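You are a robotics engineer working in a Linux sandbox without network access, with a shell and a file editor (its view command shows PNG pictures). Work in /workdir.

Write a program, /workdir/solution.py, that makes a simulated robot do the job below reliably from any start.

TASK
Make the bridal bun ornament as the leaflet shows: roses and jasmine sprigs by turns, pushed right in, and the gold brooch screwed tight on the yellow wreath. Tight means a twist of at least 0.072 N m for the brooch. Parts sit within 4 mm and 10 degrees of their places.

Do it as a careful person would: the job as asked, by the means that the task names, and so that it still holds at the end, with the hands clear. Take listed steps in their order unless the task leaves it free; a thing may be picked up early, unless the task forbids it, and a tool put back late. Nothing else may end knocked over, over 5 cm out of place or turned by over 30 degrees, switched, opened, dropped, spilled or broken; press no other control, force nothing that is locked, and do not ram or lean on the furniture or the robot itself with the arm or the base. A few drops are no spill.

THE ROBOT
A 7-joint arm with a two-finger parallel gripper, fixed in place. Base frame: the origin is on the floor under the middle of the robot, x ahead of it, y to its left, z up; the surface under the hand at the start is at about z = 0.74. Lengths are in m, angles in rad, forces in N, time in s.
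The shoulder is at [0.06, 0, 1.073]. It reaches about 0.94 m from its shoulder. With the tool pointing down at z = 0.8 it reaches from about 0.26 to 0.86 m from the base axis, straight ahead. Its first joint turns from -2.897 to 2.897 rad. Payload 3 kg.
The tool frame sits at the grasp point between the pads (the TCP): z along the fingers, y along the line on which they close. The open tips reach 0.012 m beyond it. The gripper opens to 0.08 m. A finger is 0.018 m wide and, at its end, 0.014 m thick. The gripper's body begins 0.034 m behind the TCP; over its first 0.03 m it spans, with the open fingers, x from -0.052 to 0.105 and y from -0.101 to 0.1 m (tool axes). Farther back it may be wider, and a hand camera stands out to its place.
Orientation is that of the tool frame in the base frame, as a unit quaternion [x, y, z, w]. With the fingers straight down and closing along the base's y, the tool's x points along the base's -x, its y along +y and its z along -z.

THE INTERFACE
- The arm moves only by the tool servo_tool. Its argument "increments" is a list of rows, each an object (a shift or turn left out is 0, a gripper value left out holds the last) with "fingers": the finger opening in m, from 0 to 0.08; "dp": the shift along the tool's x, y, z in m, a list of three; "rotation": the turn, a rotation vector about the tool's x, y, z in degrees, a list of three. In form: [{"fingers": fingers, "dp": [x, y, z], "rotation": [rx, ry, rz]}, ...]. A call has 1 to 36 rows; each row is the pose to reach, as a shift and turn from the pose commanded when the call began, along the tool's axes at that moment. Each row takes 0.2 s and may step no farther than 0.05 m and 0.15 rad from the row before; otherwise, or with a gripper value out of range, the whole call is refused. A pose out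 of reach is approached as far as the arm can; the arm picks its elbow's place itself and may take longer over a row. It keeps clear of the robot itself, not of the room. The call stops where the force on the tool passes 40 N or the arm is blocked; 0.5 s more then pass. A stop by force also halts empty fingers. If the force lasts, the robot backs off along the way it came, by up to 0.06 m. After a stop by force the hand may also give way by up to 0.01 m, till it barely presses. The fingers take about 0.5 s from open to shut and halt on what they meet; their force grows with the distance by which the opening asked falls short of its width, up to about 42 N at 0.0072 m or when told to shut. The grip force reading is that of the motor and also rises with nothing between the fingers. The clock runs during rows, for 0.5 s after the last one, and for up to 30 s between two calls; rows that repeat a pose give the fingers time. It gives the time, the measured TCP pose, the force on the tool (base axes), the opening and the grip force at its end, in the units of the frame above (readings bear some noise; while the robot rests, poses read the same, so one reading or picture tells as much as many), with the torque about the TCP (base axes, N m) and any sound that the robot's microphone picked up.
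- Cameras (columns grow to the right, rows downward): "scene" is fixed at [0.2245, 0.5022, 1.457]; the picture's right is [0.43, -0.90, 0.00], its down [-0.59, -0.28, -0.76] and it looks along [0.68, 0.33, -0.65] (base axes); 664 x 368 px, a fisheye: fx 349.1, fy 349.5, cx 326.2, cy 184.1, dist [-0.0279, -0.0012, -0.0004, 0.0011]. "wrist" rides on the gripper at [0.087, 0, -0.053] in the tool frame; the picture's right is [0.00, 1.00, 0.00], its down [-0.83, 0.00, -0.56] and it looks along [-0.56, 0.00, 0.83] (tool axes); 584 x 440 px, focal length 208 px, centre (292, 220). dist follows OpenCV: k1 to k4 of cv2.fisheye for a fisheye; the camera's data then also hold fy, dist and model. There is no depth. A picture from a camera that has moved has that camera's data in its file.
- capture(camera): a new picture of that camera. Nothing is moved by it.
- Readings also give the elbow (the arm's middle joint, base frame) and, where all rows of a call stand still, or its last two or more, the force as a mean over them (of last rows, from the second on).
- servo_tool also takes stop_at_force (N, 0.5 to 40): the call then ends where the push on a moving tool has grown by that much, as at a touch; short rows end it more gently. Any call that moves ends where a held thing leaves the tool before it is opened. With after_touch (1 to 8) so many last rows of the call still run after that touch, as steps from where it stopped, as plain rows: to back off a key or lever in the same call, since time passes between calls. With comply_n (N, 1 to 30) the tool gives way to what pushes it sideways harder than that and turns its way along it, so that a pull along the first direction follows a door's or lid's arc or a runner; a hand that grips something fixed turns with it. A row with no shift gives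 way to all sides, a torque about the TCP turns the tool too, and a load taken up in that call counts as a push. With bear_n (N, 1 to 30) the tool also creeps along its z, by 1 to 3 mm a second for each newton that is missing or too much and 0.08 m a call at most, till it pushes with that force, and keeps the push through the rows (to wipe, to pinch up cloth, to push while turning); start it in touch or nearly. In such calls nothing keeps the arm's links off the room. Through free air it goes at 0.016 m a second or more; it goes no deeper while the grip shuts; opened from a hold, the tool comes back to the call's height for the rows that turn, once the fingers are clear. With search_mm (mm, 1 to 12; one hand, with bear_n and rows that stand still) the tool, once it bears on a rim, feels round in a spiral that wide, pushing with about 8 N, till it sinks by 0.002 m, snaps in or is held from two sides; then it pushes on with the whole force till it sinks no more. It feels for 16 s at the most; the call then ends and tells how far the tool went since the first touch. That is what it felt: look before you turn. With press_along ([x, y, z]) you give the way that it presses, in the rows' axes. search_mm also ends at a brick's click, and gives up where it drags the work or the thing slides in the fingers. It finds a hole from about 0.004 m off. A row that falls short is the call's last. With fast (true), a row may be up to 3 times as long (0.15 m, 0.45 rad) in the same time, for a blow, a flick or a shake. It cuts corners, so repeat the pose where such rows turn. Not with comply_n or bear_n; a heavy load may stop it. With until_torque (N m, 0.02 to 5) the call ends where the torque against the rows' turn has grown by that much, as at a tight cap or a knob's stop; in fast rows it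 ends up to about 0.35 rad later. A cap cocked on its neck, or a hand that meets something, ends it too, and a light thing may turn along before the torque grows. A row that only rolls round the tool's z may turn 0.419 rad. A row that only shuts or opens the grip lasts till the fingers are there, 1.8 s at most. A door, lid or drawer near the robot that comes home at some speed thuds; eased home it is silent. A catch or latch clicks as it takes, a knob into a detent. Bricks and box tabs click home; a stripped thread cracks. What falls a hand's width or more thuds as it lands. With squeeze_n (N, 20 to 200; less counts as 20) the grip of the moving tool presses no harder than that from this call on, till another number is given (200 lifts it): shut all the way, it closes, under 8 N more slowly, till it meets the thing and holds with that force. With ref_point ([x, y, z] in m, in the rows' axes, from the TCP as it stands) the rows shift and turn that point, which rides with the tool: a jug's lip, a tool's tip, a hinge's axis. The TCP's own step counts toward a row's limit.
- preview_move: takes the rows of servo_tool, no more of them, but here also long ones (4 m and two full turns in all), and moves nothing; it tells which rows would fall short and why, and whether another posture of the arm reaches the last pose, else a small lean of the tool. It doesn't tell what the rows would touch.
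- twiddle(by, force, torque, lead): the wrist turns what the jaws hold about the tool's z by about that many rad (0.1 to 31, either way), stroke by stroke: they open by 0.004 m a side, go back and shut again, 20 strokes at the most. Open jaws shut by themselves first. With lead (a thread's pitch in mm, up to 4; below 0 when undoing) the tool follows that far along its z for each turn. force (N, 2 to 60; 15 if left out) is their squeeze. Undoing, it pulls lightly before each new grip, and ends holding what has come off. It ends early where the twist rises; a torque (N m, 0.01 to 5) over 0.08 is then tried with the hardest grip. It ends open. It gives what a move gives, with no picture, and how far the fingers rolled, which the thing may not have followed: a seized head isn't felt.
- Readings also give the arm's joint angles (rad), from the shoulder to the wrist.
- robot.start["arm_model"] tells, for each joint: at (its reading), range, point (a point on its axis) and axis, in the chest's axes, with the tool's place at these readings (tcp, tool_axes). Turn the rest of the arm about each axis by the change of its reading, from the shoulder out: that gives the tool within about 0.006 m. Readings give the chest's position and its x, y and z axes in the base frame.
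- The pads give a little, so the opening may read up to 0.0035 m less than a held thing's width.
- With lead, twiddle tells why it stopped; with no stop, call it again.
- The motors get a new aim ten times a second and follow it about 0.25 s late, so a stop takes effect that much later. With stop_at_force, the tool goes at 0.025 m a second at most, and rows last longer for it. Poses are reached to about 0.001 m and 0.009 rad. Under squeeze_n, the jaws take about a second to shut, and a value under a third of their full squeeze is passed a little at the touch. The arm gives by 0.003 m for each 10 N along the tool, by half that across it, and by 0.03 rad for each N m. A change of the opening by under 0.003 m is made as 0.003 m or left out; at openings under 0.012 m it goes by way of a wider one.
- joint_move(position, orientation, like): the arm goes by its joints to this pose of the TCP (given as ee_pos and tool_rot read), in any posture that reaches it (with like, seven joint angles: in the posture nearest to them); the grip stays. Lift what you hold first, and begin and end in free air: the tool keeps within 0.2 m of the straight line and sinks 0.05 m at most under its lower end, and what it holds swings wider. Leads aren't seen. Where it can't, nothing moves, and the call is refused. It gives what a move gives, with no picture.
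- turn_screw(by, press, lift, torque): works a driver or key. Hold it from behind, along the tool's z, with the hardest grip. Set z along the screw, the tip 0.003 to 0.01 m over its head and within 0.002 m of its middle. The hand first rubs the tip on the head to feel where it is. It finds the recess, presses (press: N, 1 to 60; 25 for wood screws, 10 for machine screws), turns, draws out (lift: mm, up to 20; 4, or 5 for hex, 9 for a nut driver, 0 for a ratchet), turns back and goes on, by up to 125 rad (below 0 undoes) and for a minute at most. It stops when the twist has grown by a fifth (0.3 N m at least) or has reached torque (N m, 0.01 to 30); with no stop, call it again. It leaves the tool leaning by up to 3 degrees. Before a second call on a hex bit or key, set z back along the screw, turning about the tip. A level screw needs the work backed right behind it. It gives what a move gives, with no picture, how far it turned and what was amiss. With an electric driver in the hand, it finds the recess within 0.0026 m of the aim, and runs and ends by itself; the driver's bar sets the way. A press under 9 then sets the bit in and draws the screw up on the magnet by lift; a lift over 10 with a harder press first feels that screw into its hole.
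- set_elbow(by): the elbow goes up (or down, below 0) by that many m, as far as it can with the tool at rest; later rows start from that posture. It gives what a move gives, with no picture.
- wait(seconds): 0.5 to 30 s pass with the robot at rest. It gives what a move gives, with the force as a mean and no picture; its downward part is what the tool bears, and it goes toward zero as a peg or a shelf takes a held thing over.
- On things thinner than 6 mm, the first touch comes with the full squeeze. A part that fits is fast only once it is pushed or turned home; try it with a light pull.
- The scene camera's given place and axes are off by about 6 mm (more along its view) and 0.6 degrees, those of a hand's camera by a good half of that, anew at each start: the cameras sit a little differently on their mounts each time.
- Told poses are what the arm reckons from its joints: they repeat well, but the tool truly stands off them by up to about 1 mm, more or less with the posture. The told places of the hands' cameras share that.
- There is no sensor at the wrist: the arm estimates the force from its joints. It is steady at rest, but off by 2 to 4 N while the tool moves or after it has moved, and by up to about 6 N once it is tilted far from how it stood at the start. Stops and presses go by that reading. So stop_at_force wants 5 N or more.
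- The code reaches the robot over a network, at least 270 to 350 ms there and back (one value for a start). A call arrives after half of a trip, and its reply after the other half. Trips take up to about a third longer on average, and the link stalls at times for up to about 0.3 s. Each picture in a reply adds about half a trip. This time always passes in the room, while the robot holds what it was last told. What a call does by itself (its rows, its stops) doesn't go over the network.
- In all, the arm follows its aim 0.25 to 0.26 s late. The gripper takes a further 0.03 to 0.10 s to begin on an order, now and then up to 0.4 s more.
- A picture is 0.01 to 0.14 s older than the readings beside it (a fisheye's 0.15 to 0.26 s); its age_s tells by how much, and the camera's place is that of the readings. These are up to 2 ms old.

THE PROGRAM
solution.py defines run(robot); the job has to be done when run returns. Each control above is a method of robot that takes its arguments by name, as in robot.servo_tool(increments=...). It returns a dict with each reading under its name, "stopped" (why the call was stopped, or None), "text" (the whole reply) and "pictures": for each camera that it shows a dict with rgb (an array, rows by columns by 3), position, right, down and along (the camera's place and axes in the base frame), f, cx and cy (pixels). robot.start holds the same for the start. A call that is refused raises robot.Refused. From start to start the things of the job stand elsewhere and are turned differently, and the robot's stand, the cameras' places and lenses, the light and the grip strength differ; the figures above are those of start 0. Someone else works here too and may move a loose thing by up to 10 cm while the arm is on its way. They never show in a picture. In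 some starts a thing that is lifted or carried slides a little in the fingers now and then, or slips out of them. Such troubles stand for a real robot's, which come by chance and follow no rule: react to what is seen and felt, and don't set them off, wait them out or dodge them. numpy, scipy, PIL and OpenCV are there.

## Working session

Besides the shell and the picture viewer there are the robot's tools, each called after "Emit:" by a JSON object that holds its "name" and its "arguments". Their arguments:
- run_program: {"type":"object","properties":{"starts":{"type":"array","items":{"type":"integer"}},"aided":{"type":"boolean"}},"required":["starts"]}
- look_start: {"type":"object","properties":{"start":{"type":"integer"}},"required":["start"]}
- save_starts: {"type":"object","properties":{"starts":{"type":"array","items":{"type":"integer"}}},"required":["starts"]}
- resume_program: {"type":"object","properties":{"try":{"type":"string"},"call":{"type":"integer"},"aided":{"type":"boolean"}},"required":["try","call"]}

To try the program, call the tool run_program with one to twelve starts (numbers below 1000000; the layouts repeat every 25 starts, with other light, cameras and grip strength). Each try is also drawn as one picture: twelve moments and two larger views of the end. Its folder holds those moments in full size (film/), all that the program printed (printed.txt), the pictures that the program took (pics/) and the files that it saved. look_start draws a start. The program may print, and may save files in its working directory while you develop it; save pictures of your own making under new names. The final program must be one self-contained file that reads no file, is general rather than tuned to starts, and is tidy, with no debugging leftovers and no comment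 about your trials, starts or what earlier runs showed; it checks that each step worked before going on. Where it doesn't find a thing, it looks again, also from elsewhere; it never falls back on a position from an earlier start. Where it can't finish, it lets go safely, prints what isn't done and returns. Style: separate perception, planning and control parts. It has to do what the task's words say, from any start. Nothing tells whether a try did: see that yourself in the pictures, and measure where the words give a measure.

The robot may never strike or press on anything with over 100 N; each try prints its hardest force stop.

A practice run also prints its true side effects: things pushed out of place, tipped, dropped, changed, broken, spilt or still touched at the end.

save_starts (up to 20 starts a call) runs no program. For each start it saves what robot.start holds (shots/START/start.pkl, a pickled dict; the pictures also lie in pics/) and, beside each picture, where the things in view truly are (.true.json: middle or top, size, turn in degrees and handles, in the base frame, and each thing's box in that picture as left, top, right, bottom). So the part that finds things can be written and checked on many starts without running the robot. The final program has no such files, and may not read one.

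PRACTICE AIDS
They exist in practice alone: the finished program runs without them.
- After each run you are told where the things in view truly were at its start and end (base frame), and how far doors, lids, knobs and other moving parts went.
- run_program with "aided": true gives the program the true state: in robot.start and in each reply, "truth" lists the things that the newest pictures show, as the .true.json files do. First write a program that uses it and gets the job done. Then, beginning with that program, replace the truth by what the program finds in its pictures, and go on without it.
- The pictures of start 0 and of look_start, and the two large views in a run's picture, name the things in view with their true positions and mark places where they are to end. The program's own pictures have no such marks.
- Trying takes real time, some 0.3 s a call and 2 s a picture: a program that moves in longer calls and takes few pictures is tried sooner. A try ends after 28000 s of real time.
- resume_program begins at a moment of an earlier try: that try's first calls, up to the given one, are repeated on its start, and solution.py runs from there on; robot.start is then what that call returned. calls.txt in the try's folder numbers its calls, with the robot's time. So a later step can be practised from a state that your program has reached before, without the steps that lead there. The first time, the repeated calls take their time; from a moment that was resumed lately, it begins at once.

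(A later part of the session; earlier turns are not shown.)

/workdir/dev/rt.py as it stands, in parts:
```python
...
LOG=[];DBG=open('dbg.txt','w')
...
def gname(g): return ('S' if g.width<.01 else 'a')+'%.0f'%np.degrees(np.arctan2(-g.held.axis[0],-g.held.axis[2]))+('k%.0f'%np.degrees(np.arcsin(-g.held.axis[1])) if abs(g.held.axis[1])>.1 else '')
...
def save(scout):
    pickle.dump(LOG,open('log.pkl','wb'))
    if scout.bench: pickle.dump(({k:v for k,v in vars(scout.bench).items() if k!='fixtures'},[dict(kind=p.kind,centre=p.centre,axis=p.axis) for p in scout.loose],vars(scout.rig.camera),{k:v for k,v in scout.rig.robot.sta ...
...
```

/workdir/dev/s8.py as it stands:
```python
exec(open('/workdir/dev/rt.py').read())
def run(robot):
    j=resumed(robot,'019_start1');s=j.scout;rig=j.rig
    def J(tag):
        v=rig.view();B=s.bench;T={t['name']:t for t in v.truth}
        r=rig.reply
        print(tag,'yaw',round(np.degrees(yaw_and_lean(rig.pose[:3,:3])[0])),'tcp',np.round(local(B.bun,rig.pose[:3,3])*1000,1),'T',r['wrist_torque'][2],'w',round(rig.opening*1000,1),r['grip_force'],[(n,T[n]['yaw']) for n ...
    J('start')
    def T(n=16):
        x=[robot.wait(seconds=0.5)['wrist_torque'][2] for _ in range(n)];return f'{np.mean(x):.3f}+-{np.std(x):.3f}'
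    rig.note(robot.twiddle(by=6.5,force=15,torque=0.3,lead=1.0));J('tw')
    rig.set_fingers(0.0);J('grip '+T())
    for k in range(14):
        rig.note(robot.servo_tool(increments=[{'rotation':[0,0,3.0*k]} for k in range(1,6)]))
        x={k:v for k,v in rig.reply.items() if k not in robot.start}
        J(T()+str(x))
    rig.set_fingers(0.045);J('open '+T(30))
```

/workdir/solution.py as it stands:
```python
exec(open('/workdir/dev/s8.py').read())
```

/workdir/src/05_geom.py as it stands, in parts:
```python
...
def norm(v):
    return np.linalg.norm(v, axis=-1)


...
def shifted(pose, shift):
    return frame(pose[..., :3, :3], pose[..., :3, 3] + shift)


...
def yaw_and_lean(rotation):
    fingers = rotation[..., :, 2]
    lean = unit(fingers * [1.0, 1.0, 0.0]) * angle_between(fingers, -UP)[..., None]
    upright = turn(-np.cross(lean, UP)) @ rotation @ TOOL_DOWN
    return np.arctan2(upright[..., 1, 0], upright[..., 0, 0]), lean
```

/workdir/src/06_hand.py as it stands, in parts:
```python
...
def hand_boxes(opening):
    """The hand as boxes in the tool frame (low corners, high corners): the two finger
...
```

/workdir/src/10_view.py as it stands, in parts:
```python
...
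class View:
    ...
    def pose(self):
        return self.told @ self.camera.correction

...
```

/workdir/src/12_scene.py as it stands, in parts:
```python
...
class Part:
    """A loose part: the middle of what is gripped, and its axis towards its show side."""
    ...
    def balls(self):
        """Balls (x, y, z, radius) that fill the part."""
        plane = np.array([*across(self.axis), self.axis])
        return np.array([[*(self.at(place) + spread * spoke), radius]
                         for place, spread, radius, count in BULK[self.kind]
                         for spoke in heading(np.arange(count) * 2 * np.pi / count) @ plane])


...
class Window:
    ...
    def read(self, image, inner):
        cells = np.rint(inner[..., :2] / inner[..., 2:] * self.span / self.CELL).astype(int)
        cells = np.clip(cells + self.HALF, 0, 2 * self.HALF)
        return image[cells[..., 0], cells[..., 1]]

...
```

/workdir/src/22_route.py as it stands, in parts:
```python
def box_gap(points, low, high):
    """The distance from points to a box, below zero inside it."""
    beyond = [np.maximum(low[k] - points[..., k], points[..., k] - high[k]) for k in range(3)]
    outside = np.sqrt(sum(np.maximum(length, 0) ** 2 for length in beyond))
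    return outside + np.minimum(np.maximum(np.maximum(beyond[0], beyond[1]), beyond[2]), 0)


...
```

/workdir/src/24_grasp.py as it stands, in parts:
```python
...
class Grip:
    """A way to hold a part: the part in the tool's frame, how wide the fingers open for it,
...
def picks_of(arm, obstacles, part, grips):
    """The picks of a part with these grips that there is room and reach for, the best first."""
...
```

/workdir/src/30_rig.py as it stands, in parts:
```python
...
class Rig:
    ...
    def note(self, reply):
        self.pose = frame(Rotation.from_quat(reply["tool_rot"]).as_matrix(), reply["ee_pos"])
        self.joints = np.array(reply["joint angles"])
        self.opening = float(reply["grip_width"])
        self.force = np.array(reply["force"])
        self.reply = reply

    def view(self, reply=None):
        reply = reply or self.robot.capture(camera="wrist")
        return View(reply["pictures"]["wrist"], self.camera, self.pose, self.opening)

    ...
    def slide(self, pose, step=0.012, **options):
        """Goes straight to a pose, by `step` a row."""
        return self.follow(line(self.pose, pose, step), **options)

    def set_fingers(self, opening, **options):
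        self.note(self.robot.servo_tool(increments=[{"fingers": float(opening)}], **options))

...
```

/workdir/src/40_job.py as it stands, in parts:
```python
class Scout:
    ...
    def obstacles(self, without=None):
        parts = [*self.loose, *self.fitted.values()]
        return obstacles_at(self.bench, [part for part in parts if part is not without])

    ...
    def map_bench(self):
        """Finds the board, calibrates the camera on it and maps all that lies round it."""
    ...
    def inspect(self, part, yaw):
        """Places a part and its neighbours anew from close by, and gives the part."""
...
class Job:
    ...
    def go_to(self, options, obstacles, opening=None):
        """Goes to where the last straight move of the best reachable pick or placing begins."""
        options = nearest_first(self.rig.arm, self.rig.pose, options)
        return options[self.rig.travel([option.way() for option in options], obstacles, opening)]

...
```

Emit:
{"name": "resume_program", "arguments": {"try": "020_start1", "call": 68, "aided": true}}

```text
start 1: the program ran to its end; ended at 636 s after 305 calls; force stops 0; side effects: none; picture: runs/022_start1/film.png
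truly, at the start (base frame, m): rose pin middle [0.725, 0.285, 0.753], turned 166.0 degrees; jasmine sprig middle [0.475, 0.407, 0.765], turned 52.0 degrees; rose pin middle [0.327, 0.72, 0.778], turned -44.0 degrees; jasmine sprig middle [0.511, 0.662, 0.766], turned 54.0 degrees; rose pin middle [0.275, 0.433, 0.766], turned 154.0 degrees; jasmine sprig middle [0.297, 0.725, 0.765], turned -54.0 degrees; rose pin middle [0.416, 0.322, 0.756], turned -95.0 degrees; jasmine sprig middle [0.355, 0.344, 0.749], turned -171.0 degrees; rose pin middle [0.342, 0.39, 0.749], turned 79.0 degrees; jasmine sprig middle [0.507, 0.306, 0.765], turned -161.0 degrees; crown wreath middle [0.213, 0.704, 0.768], turned -45.0 degrees; brooch middle [0.598, 0.318, 0.771], turned 135.0 degrees
truly, at the end (base frame, m): rose pin middle [0.725, 0.285, 0.753], turned 166.0 degrees; jasmine sprig middle [0.475, 0.407, 0.765], turned 52.0 degrees; rose pin middle [0.327, 0.72, 0.778], turned -44.0 degrees; jasmine sprig middle [0.511, 0.662, 0.766], turned 54.0 degrees; rose pin middle [0.275, 0.433, 0.766], turned 154.0 degrees; jasmine sprig middle [0.297, 0.725, 0.765], turned -54.0 degrees; rose pin middle [0.416, 0.322, 0.756], turned -95.0 degrees; jasmine sprig middle [0.355, 0.344, 0.749], turned -171.0 degrees; rose pin middle [0.341, 0.39, 0.749], turned 70.0 degrees; jasmine sprig middle [0.507, 0.306, 0.765], turned -161.0 degrees; crown wreath middle [0.414, 0.514, 0.821], turned -50.0 degrees; brooch middle [0.414, 0.514, 0.836], turned 167.0 degrees; bun pad middle [0.414, 0.514, 0.793], turned -50.0 degrees; bun board middle [0.407, 0.509, 0.759], turned -45.0 degrees; bun ornament leaflet middle [0.603, 0.736, 0.873], turned -55.0 degrees
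 ('crown wreath', -50.0)]  None
0.092+-0.006{'out of reach, approached as far as the arm can': 'row 1 (row 1: joint 7 at its end (1 is at the shoulder); short by 0.0 m and 0.052 rad)', "joints allow a turn about the tool's z of": [0.0, -5.585]} yaw -104 tcp [ 2.9 -2.6 91.5] T 0.09 w 31.3 21.7 [('brooch', 167.0), ('bun pad', -50.0), ('crown wreath', -50.0)]  None
0.091+-0.007{'out of reach, approached as far as the arm can': 'row 1 (row 1: joint 7 at its end (1 is at the shoulder); short by 0.0 m and 0.052 rad)', "joints allow a turn about the tool's z of": [0.0, -5.585]} yaw -104 tcp [ 2.9 -2.6 91.5] T 0.09 w 31.3 21.8 [('brooch', 167.0), ('bun pad', -50.0), ('crown wreath', -50.0)]  None
0.084+-0.006{'out of reach, approached as far as the arm can': 'row 1 (row 1: joint 7 at its end (1 is at the shoulder); short by 0.0 m and 0.052 rad)', "joints allow a turn about the tool's z of": [0.0, -5.585]} yaw -104 tcp [ 2.9 -2.6 91.5] T 0.08 w 31.3 21.5 [('brooch', 167.0), ('bun pad', -50.0), ('crown wreath', -50.0)]  None
0.096+-0.005{'out of reach, approached as far as the arm can': 'row 1 (row 1: joint 7 at its end (1 is at the shoulder); short by 0.0 m and 0.052 rad)', "joints allow a turn about the tool's z of": [0.0, -5.585]} yaw -104 tcp [ 2.9 -2.6 91.6] T 0.08 w 31.3 22.3 [('brooch', 167.0), ('bun pad', -50.0), ('crown wreath', -50.0)]  None
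0.099+-0.004{'out of reach, approached as far as the arm can': 'row 1 (row 1: joint 7 at its end (1 is at the shoulder); short by 0.0 m and 0.052 rad)', "joints allow a turn about the tool's z of": [0.0, -5.585]} yaw -104 tcp [ 2.9 -2.6 91.6] T 0.1 w 31.3 22.3 [('brooch', 167.0), ('bun pad', -50.0), ('crown wreath', -50.0)]  None
0.095+-0.005{'out of reach, approached as far as the arm can': 'row 1 (row 1: joint 7 at its end (1 is at the shoulder); short by 0.0 m and 0.052 rad)', "joints allow a turn about the tool's z of": [0.0, -5.585]} yaw -104 tcp [ 2.9 -2.6 91.6] T 0.1 w 31.3 21.6 [('brooch', 167.0), ('bun pad', -50.0), ('crown wreath', -50.0)]  None
0.092+-0.005{'out of reach, approached as far as the arm can': 'row 1 (row 1: joint 7 at its end (1 is at the shoulder); short by 0.0 m and 0.052 rad)', "joints allow a turn about the tool's z of": [0.0, -5.585]} yaw -104 tcp [ 2.9 -2.6 91.6] T 0.09 w 31.3 21.5 [('brooch', 167.0), ('bun pad', -50.0), ('crown wreath', -50.0)]  None
open -0.138+-0.007 yaw -104 tcp [ 3.1 -2.5 92. ] T -0.14 w 45.6 0.1 [('brooch', 167.0), ('bun pad', -50.0), ('crown wreath', -50.0)]  None
```

```bash
cd /workdir && python - <<'E'
s=open('dev/s8.py').read()
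a=s.index("    def T(")
s=s[:a]+'''    def K(tag):
        v=rig.view();T={t['name']:t for t in v.truth};r=rig.reply
        print(tag,'yaw',round(np.degrees(yaw_and_lean(rig.pose[:3,:3])[0])),'w',round(rig.opening*1000,1),'br',T['brooch']['yaw'],'bun',T['bun pad']['yaw'],'rel',(T['brooch']['yaw']-T['bun pad']['yaw'])%360,T['brooch']['centre'][2])
    rig.note(robot.twiddle(by=6.0,force=15,torque=0.3,lead=1.0));K('tw')
    rig.note(robot.servo_tool(increments=[{'rotation':[0,0,-17.5*k]} for k in range(1,11)]))
    rig.note(robot.servo_tool(increments=[{'rotation':[0,0,-10*k]} for k in range(1,11)]))
    rig.set_fingers(0.0);K('grip')
    for k in range(14):
        ts=[]
        for i in range(5):
            rig.note(robot.servo_tool(increments=[{'rotation':[0,0,1.0*k]} for k in range(1,4)]));ts.append(rig.reply['wrist_torque'][2])
            x={k:v for k,v in rig.reply.items() if k not in robot.start}
            if x: print(x)
        K(ts)
    rig.set_fingers(0.045);K('open')
'''
open('dev/s8.py','w').write(s)
E
```

```text
(no output)
```

Emit:
{"name": "resume_program", "arguments": {"try": "020_start1", "call": 68, "aided": true}}

```text
start 1: the program ran to its end; ended at 375 s after 93 calls; force stops 0; side effects: none; picture: runs/023_start1/film.png
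truly, at the start (base frame, m): rose pin middle [0.725, 0.285, 0.753], turned 166.0 degrees; jasmine sprig middle [0.475, 0.407, 0.765], turned 52.0 degrees; rose pin middle [0.327, 0.72, 0.778], turned -44.0 degrees; jasmine sprig middle [0.511, 0.662, 0.766], turned 54.0 degrees; rose pin middle [0.275, 0.433, 0.766], turned 154.0 degrees; jasmine sprig middle [0.297, 0.725, 0.765], turned -54.0 degrees; rose pin middle [0.416, 0.322, 0.756], turned -95.0 degrees; jasmine sprig middle [0.355, 0.344, 0.749], turned -171.0 degrees; rose pin middle [0.342, 0.39, 0.749], turned 79.0 degrees; jasmine sprig middle [0.507, 0.306, 0.765], turned -161.0 degrees; crown wreath middle [0.213, 0.704, 0.768], turned -45.0 degrees; brooch middle [0.598, 0.318, 0.771], turned 135.0 degrees
truly, at the end (base frame, m): rose pin middle [0.725, 0.285, 0.753], turned 166.0 degrees; jasmine sprig middle [0.475, 0.407, 0.765], turned 51.0 degrees; rose pin middle [0.327, 0.72, 0.778], turned -44.0 degrees; jasmine sprig middle [0.511, 0.662, 0.766], turned 54.0 degrees; jasmine sprig middle [0.297, 0.725, 0.765], turned -54.0 degrees; rose pin middle [0.416, 0.322, 0.756], turned -95.0 degrees; rose pin middle [0.342, 0.39, 0.749], turned 74.0 degrees; jasmine sprig middle [0.507, 0.306, 0.765], turned -161.0 degrees; crown wreath middle [0.414, 0.514, 0.821], turned -152.0 degrees; brooch middle [0.414, 0.514, 0.836], turned 22.0 degrees; bun pad middle [0.414, 0.514, 0.793], turned -151.0 degrees; bun board middle [0.407, 0.509, 0.759], turned -45.0 degrees; bun ornament leaflet middle [0.603, 0.736, 0.873], turned -55.0 degrees
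-0.09, -0.16, -0.02] yaw 116 w 30.9 br 111.0 bun -70.0 rel 181.0 0.836
{"joints allow a turn about the tool's z of": [3.665, -3.142]}
{"joints allow a turn about the tool's z of": [3.491, -3.316]}
{"joints allow a turn about the tool's z of": [3.491, -3.316]}
{"joints allow a turn about the tool's z of": [3.491, -3.316]}
{"joints allow a turn about the tool's z of": [3.491, -3.491]}
[0.04, 0.06, -0.03, 0.08, 0.2] yaw 101 w 30.9 br 96.0 bun -82.0 rel 178.0 0.836
{"joints allow a turn about the tool's z of": [3.316, -3.491]}
{"joints allow a turn about the tool's z of": [3.316, -3.491]}
{"joints allow a turn about the tool's z of": [3.316, -3.491]}
{"joints allow a turn about the tool's z of": [3.142, -3.665]}
{"joints allow a turn about the tool's z of": [3.142, -3.665]}
[-0.14, -0.02, 0.11, 0.09, -0.06] yaw 86 w 30.9 br 81.0 bun -96.0 rel 177.0 0.836
{"joints allow a turn about the tool's z of": [3.142, -3.665]}
{"joints allow a turn about the tool's z of": [2.967, -3.84]}
{"joints allow a turn about the tool's z of": [2.967, -3.84]}
{"joints allow a turn about the tool's z of": [2.967, -3.84]}
{"joints allow a turn about the tool's z of": [2.967, -4.014]}
[0.14, 0.14, 0.13, -0.01, -0.09] yaw 71 w 30.9 br 66.0 bun -110.0 rel 176.0 0.836
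{"joints allow a turn about the tool's z of": [2.793, -4.014]}
{"joints allow a turn about the tool's z of": [2.793, -4.014]}
{"joints allow a turn about the tool's z of": [2.793, -4.014]}
{"joints allow a turn about the tool's z of": [2.618, -4.189]}
{"joints allow a turn about the tool's z of": [2.618, -4.189]}
[0.11, 0.01, 0.04, -0.04, -0.03] yaw 56 w 31.3 br 52.0 bun -123.0 rel 175.0 0.836
{"joints allow a turn about the tool's z of": [2.618, -4.189]}
{"joints allow a turn about the tool's z of": [2.443, -4.363]}
{"joints allow a turn about the tool's z of": [2.443, -4.363]}
{"joints allow a turn about the tool's z of": [2.443, -4.363]}
{"joints allow a turn about the tool's z of": [2.443, -4.538]}
[0.05, 0.19, 0.1, -0.01, 0.08] yaw 41 w 31.3 br 37.0 bun -137.0 rel 174.0 0.836
{"joints allow a turn about the tool's z of": [2.269, -4.538]}
{"joints allow a turn about the tool's z of": [2.269, -4.538]}
{"joints allow a turn about the tool's z of": [2.269, -4.538]}
{"joints allow a turn about the tool's z of": [2.094, -4.712]}
{"joints allow a turn about the tool's z of": [2.094, -4.712]}
[0.16, -0.06, -0.02, 0.04, 0.06] yaw 26 w 31.3 br 22.0 bun -151.0 rel 173.0 0.836
open yaw 26 w 45.2 br 22.0 bun -151.0 rel 173.0 0.836
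```

```bash
cd /workdir && grep -v "joints allow" runs/023_start1/printed.txt; head -3 runs/022_start1/printed.txt | cut -c1-250
```

```text
start yaw -55 tcp [ 1.8 -1.3 92.9] T 0.08 w 48.3 0.0 [('brooch', -145.0), ('bun pad', -51.0), ('crown wreath', -51.0)]  None
tw yaw -39 w 48.3 br -129.0 bun -51.0 rel 282.0 0.836
grip yaw -124 w 31.3 br -129.0 bun -51.0 rel 282.0 0.836
[0.09, 0.18, 0.14, 0.06, 0.05] yaw -139 w 31.3 br -144.0 bun -51.0 rel 267.0 0.836
[0.03, 0.12, 0.07, 0.06, 0.02] yaw -154 w 31.3 br -159.0 bun -51.0 rel 252.0 0.836
[0.0, -0.05, 0.14, -0.04, 0.04] yaw -169 w 31.3 br -174.0 bun -51.0 rel 237.0 0.836
[0.08, 0.05, -0.17, 0.08, -0.04] yaw 176 w 31.3 br 171.0 bun -51.0 rel 222.0 0.836
[0.03, -0.01, 0.02, 0.11, 0.1] yaw 161 w 31.3 br 156.0 bun -51.0 rel 207.0 0.836
[-0.15, -0.04, 0.09, 0.07, 0.05] yaw 146 w 31.3 br 141.0 bun -51.0 rel 192.0 0.836
[-0.02, 0.11, 0.02, 0.09, 0.02] yaw 131 w 30.9 br 126.0 bun -56.0 rel 182.0 0.836
[0.09, 0.18, -0.09, -0.16, -0.02] yaw 116 w 30.9 br 111.0 bun -70.0 rel 181.0 0.836
[0.04, 0.06, -0.03, 0.08, 0.2] yaw 101 w 30.9 br 96.0 bun -82.0 rel 178.0 0.836
[-0.14, -0.02, 0.11, 0.09, -0.06] yaw 86 w 30.9 br 81.0 bun -96.0 rel 177.0 0.836
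[0.14, 0.14, 0.13, -0.01, -0.09] yaw 71 w 30.9 br 66.0 bun -110.0 rel 176.0 0.836
[0.11, 0.01, 0.04, -0.04, -0.03] yaw 56 w 31.3 br 52.0 bun -123.0 rel 175.0 0.836
[0.05, 0.19, 0.1, -0.01, 0.08] yaw 41 w 31.3 br 37.0 bun -137.0 rel 174.0 0.836
[0.16, -0.06, -0.02, 0.04, 0.06] yaw 26 w 31.3 br 22.0 bun -151.0 rel 173.0 0.836
open yaw 26 w 45.2 br 22.0 bun -151.0 rel 173.0 0.836
start yaw -55 tcp [ 1.8 -1.3 92.9] T 0.08 w 48.3 0.0 [('brooch', -145.0), ('bun pad', -51.0), ('crown wreath', -51.0)]  None
tw yaw -68 tcp [ 2.8 -2.7 91.7] T 0.12 w 48.3 0.1 [('brooch', -157.0), ('bun pad', -54.0), ('crown wreath', -54.0)]  6.493
grip 0.066+-0.011 yaw -68 tcp [ 2.9 -2.6 91.6] T 0.07 w 31.3 21.8 [('brooch', -157.0), ('bun pad', -54.0), ('crown wreath', -54.0)]  None
```

```bash
cd /workdir && python - <<'E'
s=open('dev/s8.py').read()
a=s.index("    for k in range(14)")
s=s[:a]+'''    rig.note(robot.servo_tool(increments=[{'rotation':[0,0,6.0*k]} for k in range(1,11)],bear_n=12));K('bear')
    for k in range(20):
        ts=[];fs=[]
        for i in range(5):
            rig.note(robot.servo_tool(increments=[{'rotation':[0,0,1.0*k]} for k in range(1,4)],bear_n=12));ts.append(rig.reply['wrist_torque'][2]);fs.append(rig.force[2])
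            x={k:v for k,v in rig.reply.items() if k not in robot.start and 'allow' not in k}
            if x: print(x)
        K(f'{ts} {np.mean(ts):.2f} F{np.mean(fs):.0f}')
    rig.set_fingers(0.045);K('open')
'''
open('dev/s8.py','w').write(s)
E
```

```text
(no output)
```

Emit:
{"name": "resume_program", "arguments": {"try": "020_start1", "call": 68, "aided": true}}

```text
start 1: the program ran to its end; ended at 419 s after 131 calls; force stops 0; side effects: none; picture: runs/024_start1/film.png
truly, at the start (base frame, m): rose pin middle [0.725, 0.285, 0.753], turned 166.0 degrees; jasmine sprig middle [0.475, 0.407, 0.765], turned 52.0 degrees; rose pin middle [0.327, 0.72, 0.778], turned -44.0 degrees; jasmine sprig middle [0.511, 0.662, 0.766], turned 54.0 degrees; rose pin middle [0.275, 0.433, 0.766], turned 154.0 degrees; jasmine sprig middle [0.297, 0.725, 0.765], turned -54.0 degrees; rose pin middle [0.416, 0.322, 0.756], turned -95.0 degrees; jasmine sprig middle [0.355, 0.344, 0.749], turned -171.0 degrees; rose pin middle [0.342, 0.39, 0.749], turned 79.0 degrees; jasmine sprig middle [0.507, 0.306, 0.765], turned -161.0 degrees; crown wreath middle [0.213, 0.704, 0.768], turned -45.0 degrees; brooch middle [0.598, 0.318, 0.771], turned 135.0 degrees
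truly, at the end (base frame, m): rose pin middle [0.725, 0.285, 0.753], turned 166.0 degrees; jasmine sprig middle [0.475, 0.407, 0.765], turned 52.0 degrees; rose pin middle [0.327, 0.72, 0.778], turned -44.0 degrees; jasmine sprig middle [0.511, 0.662, 0.766], turned 54.0 degrees; rose pin middle [0.275, 0.433, 0.766], turned 154.0 degrees; jasmine sprig middle [0.297, 0.725, 0.765], turned -54.0 degrees; rose pin middle [0.417, 0.322, 0.756], turned -95.0 degrees; jasmine sprig middle [0.355, 0.344, 0.749], turned -171.0 degrees; rose pin middle [0.342, 0.39, 0.749], turned 74.0 degrees; jasmine sprig middle [0.507, 0.306, 0.765], turned -161.0 degrees; crown wreath middle [0.414, 0.515, 0.821], turned -55.0 degrees; brooch middle [0.414, 0.515, 0.836], turned -112.0 degrees; bun pad middle [0.414, 0.515, 0.793], turned -51.0 degrees; bun board middle [0.407, 0.509, 0.759], turned -45.0 degrees; bun ornament leaflet middle [0.603, 0.736, 0.873], turned -55.0 degrees
7, -0.02, 0.12, -0.13, -0.05] -0.03 F13 yaw 101 w 30.9 br 94.0 bun -51.0 rel 145.0 0.836
[0.09, 0.05, -0.13, 0.12, -0.02] 0.02 F11 yaw 86 w 30.9 br 79.0 bun -51.0 rel 130.0 0.836
[0.04, 0.1, 0.08, 0.08, 0.02] 0.06 F13 yaw 71 w 30.9 br 64.0 bun -51.0 rel 115.0 0.836
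[-0.14, 0.02, 0.02, 0.09, 0.1] 0.02 F12 yaw 56 w 30.9 br 48.0 bun -51.0 rel 99.0 0.835
[0.05, -0.04, 0.23, 0.05, -0.05] 0.05 F12 yaw 41 w 30.9 br 33.0 bun -51.0 rel 84.0 0.835
[0.01, -0.08, 0.08, -0.05, 0.04] -0.00 F11 yaw 26 w 30.9 br 19.0 bun -51.0 rel 70.0 0.835
[0.09, 0.01, -0.05, 0.04, -0.05] 0.01 F11 yaw 11 w 30.9 br 3.0 bun -51.0 rel 54.0 0.835
[0.06, -0.04, 0.0, 0.07, 0.01] 0.02 F13 yaw -4 w 30.9 br -12.0 bun -51.0 rel 39.0 0.835
[-0.04, 0.06, 0.05, 0.15, 0.05] 0.05 F12 yaw -19 w 30.9 br -27.0 bun -51.0 rel 24.0 0.835
[-0.13, 0.03, -0.01, -0.08, -0.01] -0.04 F12 yaw -34 w 30.9 br -42.0 bun -51.0 rel 9.0 0.835
[-0.08, -0.21, 0.07, -0.09, -0.15] -0.09 F12 yaw -49 w 30.9 br -57.0 bun -51.0 rel 354.0 0.835
[0.08, 0.06, 0.0, -0.05, -0.02] 0.01 F12 yaw -64 w 30.9 br -73.0 bun -51.0 rel 338.0 0.835
[0.07, -0.1, -0.12, -0.03, 0.05] -0.03 F12 yaw -79 w 30.9 br -88.0 bun -51.0 rel 323.0 0.835
[0.08, -0.05, -0.07, 0.04, -0.06] -0.01 F12 yaw -94 w 30.9 br -103.0 bun -51.0 rel 308.0 0.835
{'out of reach, approached as far as the arm can': 'row 1 (row 1: joint 7 at its end (1 is at the shoulder); short by 0.0 m and 0.0 rad)'}
{'out of reach, approached as far as the arm can': 'row 1 (row 1: joint 7 at its end (1 is at the shoulder); short by 0.0 m and 0.017 rad)'}
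[0.0, 0.01, -0.01, -0.05, -0.02] -0.01 F11 yaw -103 w 30.9 br -113.0 bun -51.0 rel 298.0 0.835
{'out of reach, approached as far as the arm can': 'row 1 (row 1: joint 7 at its end (1 is at the shoulder); short by 0.0 m and 0.017 rad)'}
{'out of reach, approached as far as the arm can': 'row 1 (row 1: joint 7 at its end (1 is at the shoulder); short by 0.0 m and 0.017 rad)'}
{'out of reach, approached as far as the arm can': 'row 1 (row 1: joint 7 at its end (1 is at the shoulder); short by 0.0 m and 0.017 rad)'}
{'out of reach, approached as far as the arm can': 'row 1 (row 1: joint 7 at its end (1 is at the shoulder); short by 0.0 m and 0.017 rad)'}
{'out of reach, approached as far as the arm can': 'row 1 (row 1: joint 7 at its end (1 is at the shoulder); short by 0.0 m and 0.017 rad)'}
[-0.03, -0.05, -0.04, -0.04, -0.03] -0.04 F12 yaw -103 w 30.9 br -113.0 bun -51.0 rel 298.0 0.836
open yaw -103 w 44.9 br -112.0 bun -51.0 rel 299.0 0.836
```

```bash
cd /workdir && cut -c1-200 runs/024_start1/printed.txt | uniq | head -40
```

```text
start yaw -55 tcp [ 1.8 -1.3 92.9] T 0.08 w 48.3 0.0 [('brooch', -145.0), ('bun pad', -51.0), ('crown wreath', -51.0)]  None
tw yaw -39 w 48.3 br -129.0 bun -51.0 rel 282.0 0.836
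grip yaw -124 w 30.9 br -129.0 bun -51.0 rel 282.0 0.836
bear yaw 176 w 31.3 br 171.0 bun -51.0 rel 222.0 0.836
[0.01, 0.05, 0.09, -0.01, 0.12] 0.05 F12 yaw 161 w 30.9 br 156.0 bun -51.0 rel 207.0 0.836
[-0.04, -0.07, 0.04, 0.0, 0.0] -0.01 F11 yaw 146 w 30.9 br 140.0 bun -51.0 rel 191.0 0.836
[0.05, -0.05, 0.01, 0.08, -0.07] 0.00 F12 yaw 131 w 30.9 br 125.0 bun -51.0 rel 176.0 0.836
[-0.05, 0.0, 0.01, 0.05, -0.01] 0.00 F12 yaw 116 w 30.9 br 110.0 bun -51.0 rel 161.0 0.836
[-0.07, -0.02, 0.12, -0.13, -0.05] -0.03 F13 yaw 101 w 30.9 br 94.0 bun -51.0 rel 145.0 0.836
[0.09, 0.05, -0.13, 0.12, -0.02] 0.02 F11 yaw 86 w 30.9 br 79.0 bun -51.0 rel 130.0 0.836
[0.04, 0.1, 0.08, 0.08, 0.02] 0.06 F13 yaw 71 w 30.9 br 64.0 bun -51.0 rel 115.0 0.836
[-0.14, 0.02, 0.02, 0.09, 0.1] 0.02 F12 yaw 56 w 30.9 br 48.0 bun -51.0 rel 99.0 0.835
[0.05, -0.04, 0.23, 0.05, -0.05] 0.05 F12 yaw 41 w 30.9 br 33.0 bun -51.0 rel 84.0 0.835
[0.01, -0.08, 0.08, -0.05, 0.04] -0.00 F11 yaw 26 w 30.9 br 19.0 bun -51.0 rel 70.0 0.835
[0.09, 0.01, -0.05, 0.04, -0.05] 0.01 F11 yaw 11 w 30.9 br 3.0 bun -51.0 rel 54.0 0.835
[0.06, -0.04, 0.0, 0.07, 0.01] 0.02 F13 yaw -4 w 30.9 br -12.0 bun -51.0 rel 39.0 0.835
[-0.04, 0.06, 0.05, 0.15, 0.05] 0.05 F12 yaw -19 w 30.9 br -27.0 bun -51.0 rel 24.0 0.835
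[-0.13, 0.03, -0.01, -0.08, -0.01] -0.04 F12 yaw -34 w 30.9 br -42.0 bun -51.0 rel 9.0 0.835
[-0.08, -0.21, 0.07, -0.09, -0.15] -0.09 F12 yaw -49 w 30.9 br -57.0 bun -51.0 rel 354.0 0.835
[0.08, 0.06, 0.0, -0.05, -0.02] 0.01 F12 yaw -64 w 30.9 br -73.0 bun -51.0 rel 338.0 0.835
[0.07, -0.1, -0.12, -0.03, 0.05] -0.03 F12 yaw -79 w 30.9 br -88.0 bun -51.0 rel 323.0 0.835
[0.08, -0.05, -0.07, 0.04, -0.06] -0.01 F12 yaw -94 w 30.9 br -103.0 bun -51.0 rel 308.0 0.835
{'out of reach, approached as far as the arm can': 'row 1 (row 1: joint 7 at its end (1 is at the shoulder); short by 0.0 m and 0.0 rad)'}
{'out of reach, approached as far as the arm can': 'row 1 (row 1: joint 7 at its end (1 is at the shoulder); short by 0.0 m and 0.017 rad)'}
[0.0, 0.01, -0.01, -0.05, -0.02] -0.01 F11 yaw -103 w 30.9 br -113.0 bun -51.0 rel 298.0 0.835
{'out of reach, approached as far as the arm can': 'row 1 (row 1: joint 7 at its end (1 is at the shoulder); short by 0.0 m and 0.017 rad)'}
[-0.03, -0.05, -0.04, -0.04, -0.03] -0.04 F12 yaw -103 w 30.9 br -113.0 bun -51.0 rel 298.0 0.836
open yaw -103 w 44.9 br -112.0 bun -51.0 rel 299.0 0.836
```

```bash
cd /workdir && grep -il "crack\|sound\|thud" runs/*/dbg.txt; python - <<'E'
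s=open('dev/s8.py').read()
a=s.index("    rig.note(robot.twiddle")
s=s[:a]+'''    for by,tq in ((12,0.03),(1,0.05),(1,0.075),(1,0.1),(1,0.15),(1,0.2),(1,0.3),(1,0.5),(1,0.075)):
        rig.note(robot.twiddle(by=by,force=15,torque=tq,lead=1.0))
        K((tq,[l for l in rig.reply['text'].split('\\n')[12:]]))
'''
open('dev/s8.py','w').write(s)
E
```

```text
(no output)
```

Emit:
{"name": "resume_program", "arguments": {"try": "020_start1", "call": 68, "aided": true}}

```text
start 1: the program ran to its end; ended at 408 s after 19 calls; force stops 0; side effects: none; picture: runs/025_start1/film.png
truly, at the start (base frame, m): rose pin middle [0.725, 0.285, 0.753], turned 166.0 degrees; jasmine sprig middle [0.475, 0.407, 0.765], turned 52.0 degrees; rose pin middle [0.327, 0.72, 0.778], turned -44.0 degrees; jasmine sprig middle [0.511, 0.662, 0.766], turned 54.0 degrees; rose pin middle [0.275, 0.433, 0.766], turned 154.0 degrees; jasmine sprig middle [0.297, 0.725, 0.765], turned -54.0 degrees; rose pin middle [0.416, 0.322, 0.756], turned -95.0 degrees; jasmine sprig middle [0.355, 0.344, 0.749], turned -171.0 degrees; rose pin middle [0.342, 0.39, 0.749], turned 79.0 degrees; jasmine sprig middle [0.507, 0.306, 0.765], turned -161.0 degrees; crown wreath middle [0.213, 0.704, 0.768], turned -45.0 degrees; brooch middle [0.598, 0.318, 0.771], turned 135.0 degrees
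truly, at the end (base frame, m): rose pin middle [0.725, 0.285, 0.753], turned 166.0 degrees; jasmine sprig middle [0.475, 0.407, 0.765], turned 52.0 degrees; rose pin middle [0.327, 0.72, 0.778], turned -44.0 degrees; jasmine sprig middle [0.511, 0.662, 0.766], turned 54.0 degrees; rose pin middle [0.275, 0.433, 0.766], turned 154.0 degrees; jasmine sprig middle [0.297, 0.725, 0.765], turned -54.0 degrees; rose pin middle [0.416, 0.322, 0.756], turned -95.0 degrees; jasmine sprig middle [0.355, 0.344, 0.749], turned -171.0 degrees; rose pin middle [0.342, 0.39, 0.749], turned 75.0 degrees; jasmine sprig middle [0.507, 0.306, 0.765], turned -161.0 degrees; crown wreath middle [0.413, 0.512, 0.821], turned -136.0 degrees; brooch middle [0.413, 0.511, 0.836], turned -45.0 degrees; bun pad middle [0.413, 0.511, 0.793], turned -136.0 degrees; bun board middle [0.407, 0.509, 0.759], turned -45.0 degrees; bun ornament leaflet middle [0.603, 0.736, 0.873], turned -55.0 degrees
start yaw -55 tcp [ 1.8 -1.3 92.9] T 0.08 w 48.3 0.0 [('brooch', -145.0), ('bun pad', -51.0), ('crown wreath', -51.0)]  None
(0.03, ['fingers rolled: 5.184', 'strokes: 9']) yaw 9 w 48.3 br -82.0 bun -49.0 rel 327.0 0.836
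(0.05, ['fingers rolled: 0.995', 'strokes: 1']) yaw -48 w 48.3 br -139.0 bun -49.0 rel 270.0 0.836
(0.075, ['fingers rolled: 0.995', 'strokes: 2']) yaw -45 w 48.3 br 163.0 bun -49.0 rel 212.0 0.836
(0.1, ['fingers rolled: 0.559', 'strokes: 3', 'stopped: the twist at the wrist rose to the torque asked for']) yaw -16 w 48.3 br 130.0 bun -50.0 rel 180.0 0.836
(0.15, ['fingers rolled: 0.035', 'strokes: 2', 'stopped: the twist at the wrist rose to the torque asked for']) yaw -20 w 48.3 br 126.0 bun -52.0 rel 178.0 0.836
(0.2, ['fingers rolled: 0.995', 'strokes: 1']) yaw -77 w 48.3 br 69.0 bun -58.0 rel 127.0 0.836
(0.3, ['fingers rolled: 0.995', 'strokes: 1']) yaw -73 w 48.3 br 12.0 bun -81.0 rel 93.0 0.836
(0.5, ['fingers rolled: 0.995', 'strokes: 1']) yaw -69 w 48.3 br -44.0 bun -134.0 rel 90.0 0.836
(0.075, ['fingers rolled: 0.0', 'strokes: 2', 'stopped: the twist at the wrist rose to the torque asked for']) yaw -15 w 48.3 br -45.0 bun -136.0 rel 91.0 0.836
```

```bash
cd /workdir && cat dev/t3.py dev/plot.py; cat dev/all.txt | tr '\n' ' '
```

```text
exec(open('/workdir/dev/lib.py').read());exec(open('/workdir/dev/plot.py').read())
def world(run):
    w=pickle.load(open(f'/workdir/runs/{run}/world.pkl','rb'))
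    return Bench(**w[0]),[Part(**p) for p in w[1]],Arm(w[3])
def gname(g): return ('S' if g.width<.01 else 'a')+'%.0f'%np.degrees(np.arctan2(-g.held.axis[0],-g.held.axis[2]))+('k%.0f'%np.degrees(np.arcsin(-g.held.axis[1])) if abs(g.held.axis[1])>.1 else '')
def one(run):
    B,P,arm=world(run);t0=time.time();s=run[9:]+' ';P0=list(P);stuck=[]
    for kind in PIN_KINDS:
        fit=[seated_pin(B,k) for k in range(0,10,2)] if kind=='jasmine' else []
        for mk in (0,1,1):
            for p in [p for p in P if p.kind==kind]:
                pl=plan_pin(arm,obstacles_at(B,[q for q in P if q is not p]+fit),B,p,range(PIN_KINDS.index(kind),10,2),mk)
                if pl and (mk or pl[0].cost<7): P.remove(p);s+='%s%.0f:%s,%.1f '%(kind[0],np.degrees(angle_between(p.axis,UP)),gname(pl[0].grip),pl[0].cost) if pl[0].cost>5 else '. ' if pl[0].cost<3 else 'o '
        stuck+=[p for p in P if p.kind==kind];P=[p for p in P if p.kind!=kind]
    return s+'STUCK '*len(stuck)+'%.0fs'%(time.time()-t0),plot(B,P0,stuck,700,run[9:]) if stuck else None
if __name__=='__main__':
    from multiprocessing import Pool
    ims=[]
    for s,im in Pool(2).imap(one,sys.argv[1:]):
        print(s,flush=True);ims+=[] if im is None else [im]
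    if ims: mont(ims,2,'m1.png')
def plot(B,P,mark=(),s=1000,title=''):
    im=np.full((int(.44*s),int(.9*s),3),(215,185,140),np.uint8)
    px=lambda p:tuple(int(v) for v in (local(B.board,p)[:2]*[1,-1]+[.45,.23])*s)
    cv2.rectangle(im,px(carry(B.board,[-.32,-.115,0])),px(carry(B.board,[.32,.115,0])),(60,130,220),-1)
    cv2.circle(im,px(B.bun[:3,3]),int(.068*s),(30,30,30),-1)
    for h in carry(B.board,HOLDERS): cv2.circle(im,px(h),int(.009*s),(140,90,40),-1)
    cv2.line(im,px(carry(B.leaflet,[-.21,0,0])),px(carry(B.leaflet,[.21,0,0])),(0,0,0),2)
    for c in B.clutter: cv2.circle(im,px(c),int(.02*s),(120,120,120),1)
    cv2.line(im,px(carry(B.board,[-.6,B.edges[2],0])),px(carry(B.board,[.6,B.edges[2],0])),(0,0,0),1)
    for p in P:
        col={'rose':(200,0,0),'jasmine':(255,255,255),'wreath':(240,220,0),'brooch':(200,160,0)}[p.kind]
        cv2.circle(im,px(p.centre),int({'wreath':.028,'brooch':.016}.get(p.kind,.0135)*s),col,-1)
        if p.kind in PIN_KINDS: cv2.line(im,px(p.at(-.006)),px(p.at(PIN_TIP)),(0,110,0),3)
        if any(p is m for m in mark): cv2.circle(im,px(p.centre),int(.02*s),(255,0,255),2)
    cv2.putText(im,title,(5,20),0,.6,(0,0,0),1)
    return im
009_start0 008_start1 008_start2 008_start3 008_start4 008_start5 008_start6 008_start7 010_start8 010_start9 010_start10 010_start11 010_start12 010_start13 010_start14 010_start15 010_start16 011_start17 011_start18 011_start19 011_start20 011_start21 011_start22 011_start23 011_start24 
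```

```bash
cd /workdir && sed -i 's/stuck,700/stuck,950/' dev/t3.py && OMP_NUM_THREADS=1 python dev/t3.py 008_start3 008_start5 010_start11 010_start16 010_start14 011_start22
```

```text
3 . o o . . . . . j90:a-100k-30,9.0 STUCK 28s
5 o . o o r72:a-110k-15,8.0 . . j88:a90k-15,5.7 j178:S130,5.4 STUCK 21s
11 . o . . j179:a-160,7.0 . . . j89:a80k-30,6.6 STUCK 30s
16 . o o o . . j91:S70,5.1 j96:a-70k15,5.5 STUCK STUCK 25s
14 o . r139:a-130,5.5 r180:S-140,6.2 r179:S-160,6.9 o j179:S130,5.6 o STUCK STUCK 21s
22 o o . r90:a-90k30,6.3 . . j179:S140,5.6 j88:a-100k-15,6.7 j87:S-60,7.9 STUCK 33s
```

View /workdir/pics/m1.png

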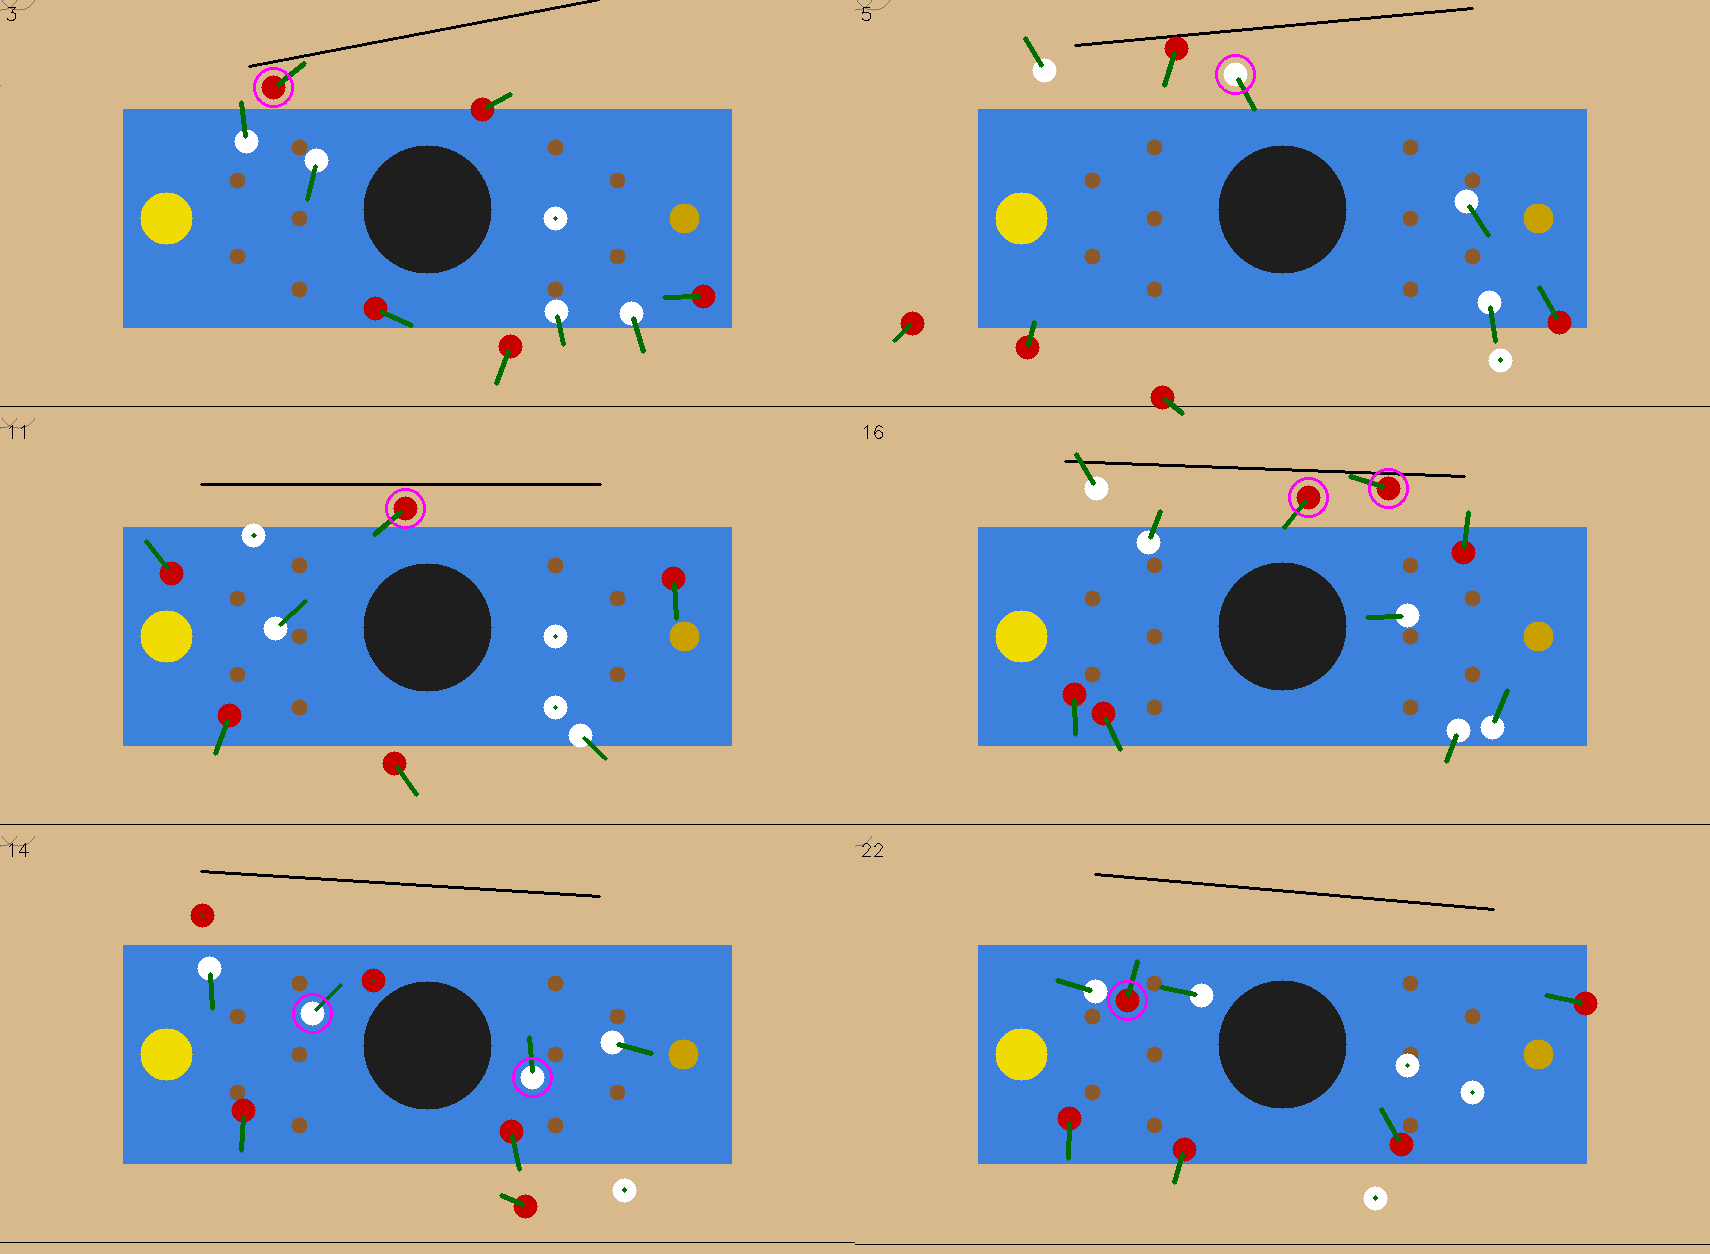

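```bash
cd /workdir && cat > dev/s9.py <<'E'
exec(open('/workdir/dev/rt.py').read())
def sk_grips(kind,skew,place,depth):
    out=[];skew=np.radians(skew)
    for slant in SLANTS:
      for sk in (skew,-skew):
        axis=-np.array([np.sin(slant)*np.cos(sk),np.sin(sk),np.cos(slant)*np.cos(sk)])
        held=Part(kind,depth*UP-place*axis,axis)
        for op in np.arange(0.034,0.08,0.003):
            if all(np.all(box_gap(held.balls[:,:3],*box)>held.balls[:,3]+0.001) for box in zip(*hand_boxes(op))):
                out.append(Grip(held,op+0.002,0.03,0));break
    return out
def run(robot):
    j=Job(robot);s=j.scout;rig=j.rig
    try:
        s.map_bench();done=[]
        for skew,place,depth,last in TESTS:
            best=None
            mk=lambda p:picks_of(rig.arm,s.obstacles(p),p,sk_grips(p.kind,skew,place,depth))
            for p in s.loose:
                if p.kind not in PIN_KINDS or abs(p.axis[2])>0.6: continue
                pk=mk(p)
                if pk:
                    pk[0].cost+=3*sum(norm(p.centre-d)<0.025 for d in done)
                    if best is None or pk[0].cost<best.cost: best=pk[0]
            if best is None: print('none',skew);continue
            try:
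                p=s.inspect(best.part,yaw_and_lean(best.pose[:3,:3])[0]);done+=[p.centre]*(9 if last else 1);kind=p.kind
                tr=LOG[-1][1]['truth'];t=min([t for t in tr if kind in t['name']],key=lambda t:norm(p.at(-0.016)-t['centre']))
                pk=mk(p);pick=j.go_to(pk[:10],s.obstacles(),pk[0].grip.opening)
                rig.slide(pick.pose,0.005,fingers=pick.grip.opening,stop_at_force=8)
                out=[];w=pick.grip.opening;first=None
                while w>0.01:
                    w=last or w-0.0032;rig.set_fingers(w);f=rig.reply['grip_force']
                    if f>0.7: out.append((round(w*1000,1),round(rig.opening*1000,1),f));first=first or w+0.003
                    if last or first and w<0.75*first: break
                rig.view()
                rig.slide(pick.way()[0],0.008);v=rig.view();st=rig.reply['stopped']
                t2=min([x for x in v.truth if x['name']==t['name']],key=lambda x:norm(rig.pose[:3,3]-x['centre']))
                print(kind,t['centre'][:2],gname(pick.grip),place,depth,str(out).replace('np.float64',''),bool(st),'w',round(rig.opening*1000,1),rig.reply['grip_force'],'dz',round(t2['centre'][2]-t['centre'][2],3),t['tilt'],t2['tilt'],t2['yaw']-t['yaw'],'v',v.n)
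                rig.slide(shifted(pick.pose,0.002*UP),0.008)
                rig.set_fingers(pick.grip.opening);rig.slide(pick.way()[0]);rig.view()
            except Setback as e: print(skew,e)
    finally: save(s)
TESTS=[(45,0,0.005,0),(45,0,0.005,0),(60,0,0.005,0),(60,0,0.005,0),(60,0,0.009,0),(72,0,0.005,0),(72,0,0.005,0),(88,-0.016,0.008,0),(88,-0.016,0.01,0),(88,0.002,0.021,0),(75,0.001,0.021,0),(0,0,0.005,0.015),(0,0,0.005,0.012),(0,0,0.005,0.009)]
E
echo "exec(open('/workdir/dev/s9.py').read())" > solution.py
```

```text
(no output)
```

Emit:
{"name": "run_program", "arguments": {"starts": [3], "aided": true}}

```text
start 3: the program crashed; ended at 350 s after 197 calls; force stops 1, the hardest at 40 N; side effects: juda rose4 broken; picture: runs/026_start3/film.png
truly, at the start (base frame, m): rose pin middle [0.324, 0.452, 0.753], turned -65.0 degrees; jasmine sprig middle [0.467, 0.52, 0.78], turned -5.0 degrees; rose pin middle [0.371, 0.825, 0.753], turned 84.0 degrees; jasmine sprig middle [0.318, 0.732, 0.765], turned 122.0 degrees; rose pin middle [0.271, 0.572, 0.765], turned -160.0 degrees; jasmine sprig middle [0.304, 0.82, 0.765], turned -37.0 degrees; rose pin middle [0.508, 0.362, 0.765], turned 48.0 degrees; jasmine sprig middle [0.391, 0.439, 0.757], turned -97.0 degrees; rose pin middle [0.506, 0.651, 0.756], turned 44.0 degrees; jasmine sprig middle [0.446, 0.379, 0.765], turned 151.0 degrees; crown wreath middle [0.177, 0.81, 0.768], turned -45.0 degrees; brooch middle [0.563, 0.424, 0.771], turned 135.0 degrees
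truly, at the end (base frame, m): rose pin middle [0.324, 0.452, 0.753], turned -65.0 degrees; jasmine sprig middle [0.463, 0.514, 0.78], turned -6.0 degrees; rose pin middle [0.371, 0.825, 0.753], turned 84.0 degrees; jasmine sprig middle [0.321, 0.728, 0.765], turned 127.0 degrees; rose pin middle [0.265, 0.57, 0.765], turned -167.0 degrees; jasmine sprig middle [0.304, 0.816, 0.765], turned -38.0 degrees; rose pin middle [0.502, 0.362, 0.765], turned 34.0 degrees; jasmine sprig middle [0.382, 0.435, 0.757], turned -103.0 degrees; rose pin middle [0.505, 0.651, 0.756], turned 27.0 degrees; jasmine sprig middle [0.44, 0.376, 0.757], turned 155.0 degrees; crown wreath middle [0.178, 0.808, 0.768], turned -46.0 degrees; brooch middle [0.557, 0.417, 0.771], turned 134.0 degrees; bun pad middle [0.376, 0.617, 0.793], turned -46.0 degrees; bun board middle [0.369, 0.61, 0.759], turned -46.0 degrees; bun ornament leaflet middle [0.597, 0.81, 0.873], turned -34.0 degrees
rose [0.508, 0.362] a-90k45 0 0.005 [((23.0), 19.4, 13.9), ((19.8), 16.8, 15.7), ((16.6), 17.5, 4.9)] False w 17.5 4.8 dz 0.045 90 90 -10.0 v 13
rose [0.271, 0.572] a90k45 0 0.005 [((23.0), 18.7, 12.4), ((19.8), 20.4, 2.6), ((16.6), 18.0, 8.3)] False w 18.0 6.6 dz 0.045 90 90 8.0 v 18
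jasmine [0.446, 0.379] a90k-60 0 0.005 [((28.8), 28.8, 0.8), ((25.6), 24.0, 2.1), ((22.4), 22.3, 7.8)] True w 22.3 0.1 dz 0.0 90 90 -6.0 v 23
jasmine [0.318, 0.732] a90k60 0 0.005 [((25.6), 23.5, 2.0), ((22.4), 21.4, 5.2), ((19.2), 20.4, 7.6)] False w 20.6 6.9 dz 0.045 90 90 5.0 v 28
rose [0.506, 0.651] a-10k-60 0 0.009 [((26.0), 26.2, 1.0), ((22.8), 24.0, 1.8), ((19.6), 21.1, 2.9)] False w 23.5 0.1 dz 0.0 54 54 -21.0 v 33
jasmine [0.391, 0.439] a-10k72 0 0.005 [((62.2), 62.9, 1.6), ((59.0), 60.0, 2.5), ((55.8), 58.1, 5.0), ((52.6), 55.2, 6.4), ((49.4), 52.8, 8.2), ((46.2), 50.2, 8.1)] False w 46.6 0.0 dz 0.008 59 88 53.0 v 38
rose [0.271, 0.57] a90k-72 0 0.005 [((27.0), 26.6, 6.6), ((23.8), 24.0, 1.5), ((20.6), 21.6, 4.2)] False w 21.6 4.6 dz 0.046 90 90 -14.0 v 43
rose [0.505, 0.359] a-50k88 -0.016 0.008 [((47.4), 41.3, 8.0), ((44.2), 43.2, 2.0), ((34.6), 36.0, 5.3)] False w 35.8 5.8 dz 0.045 90 89 -3.0 v 48
Traceback (most recent call last):
  File "<string>", line 29, in run
IndexError: list index out of range
```

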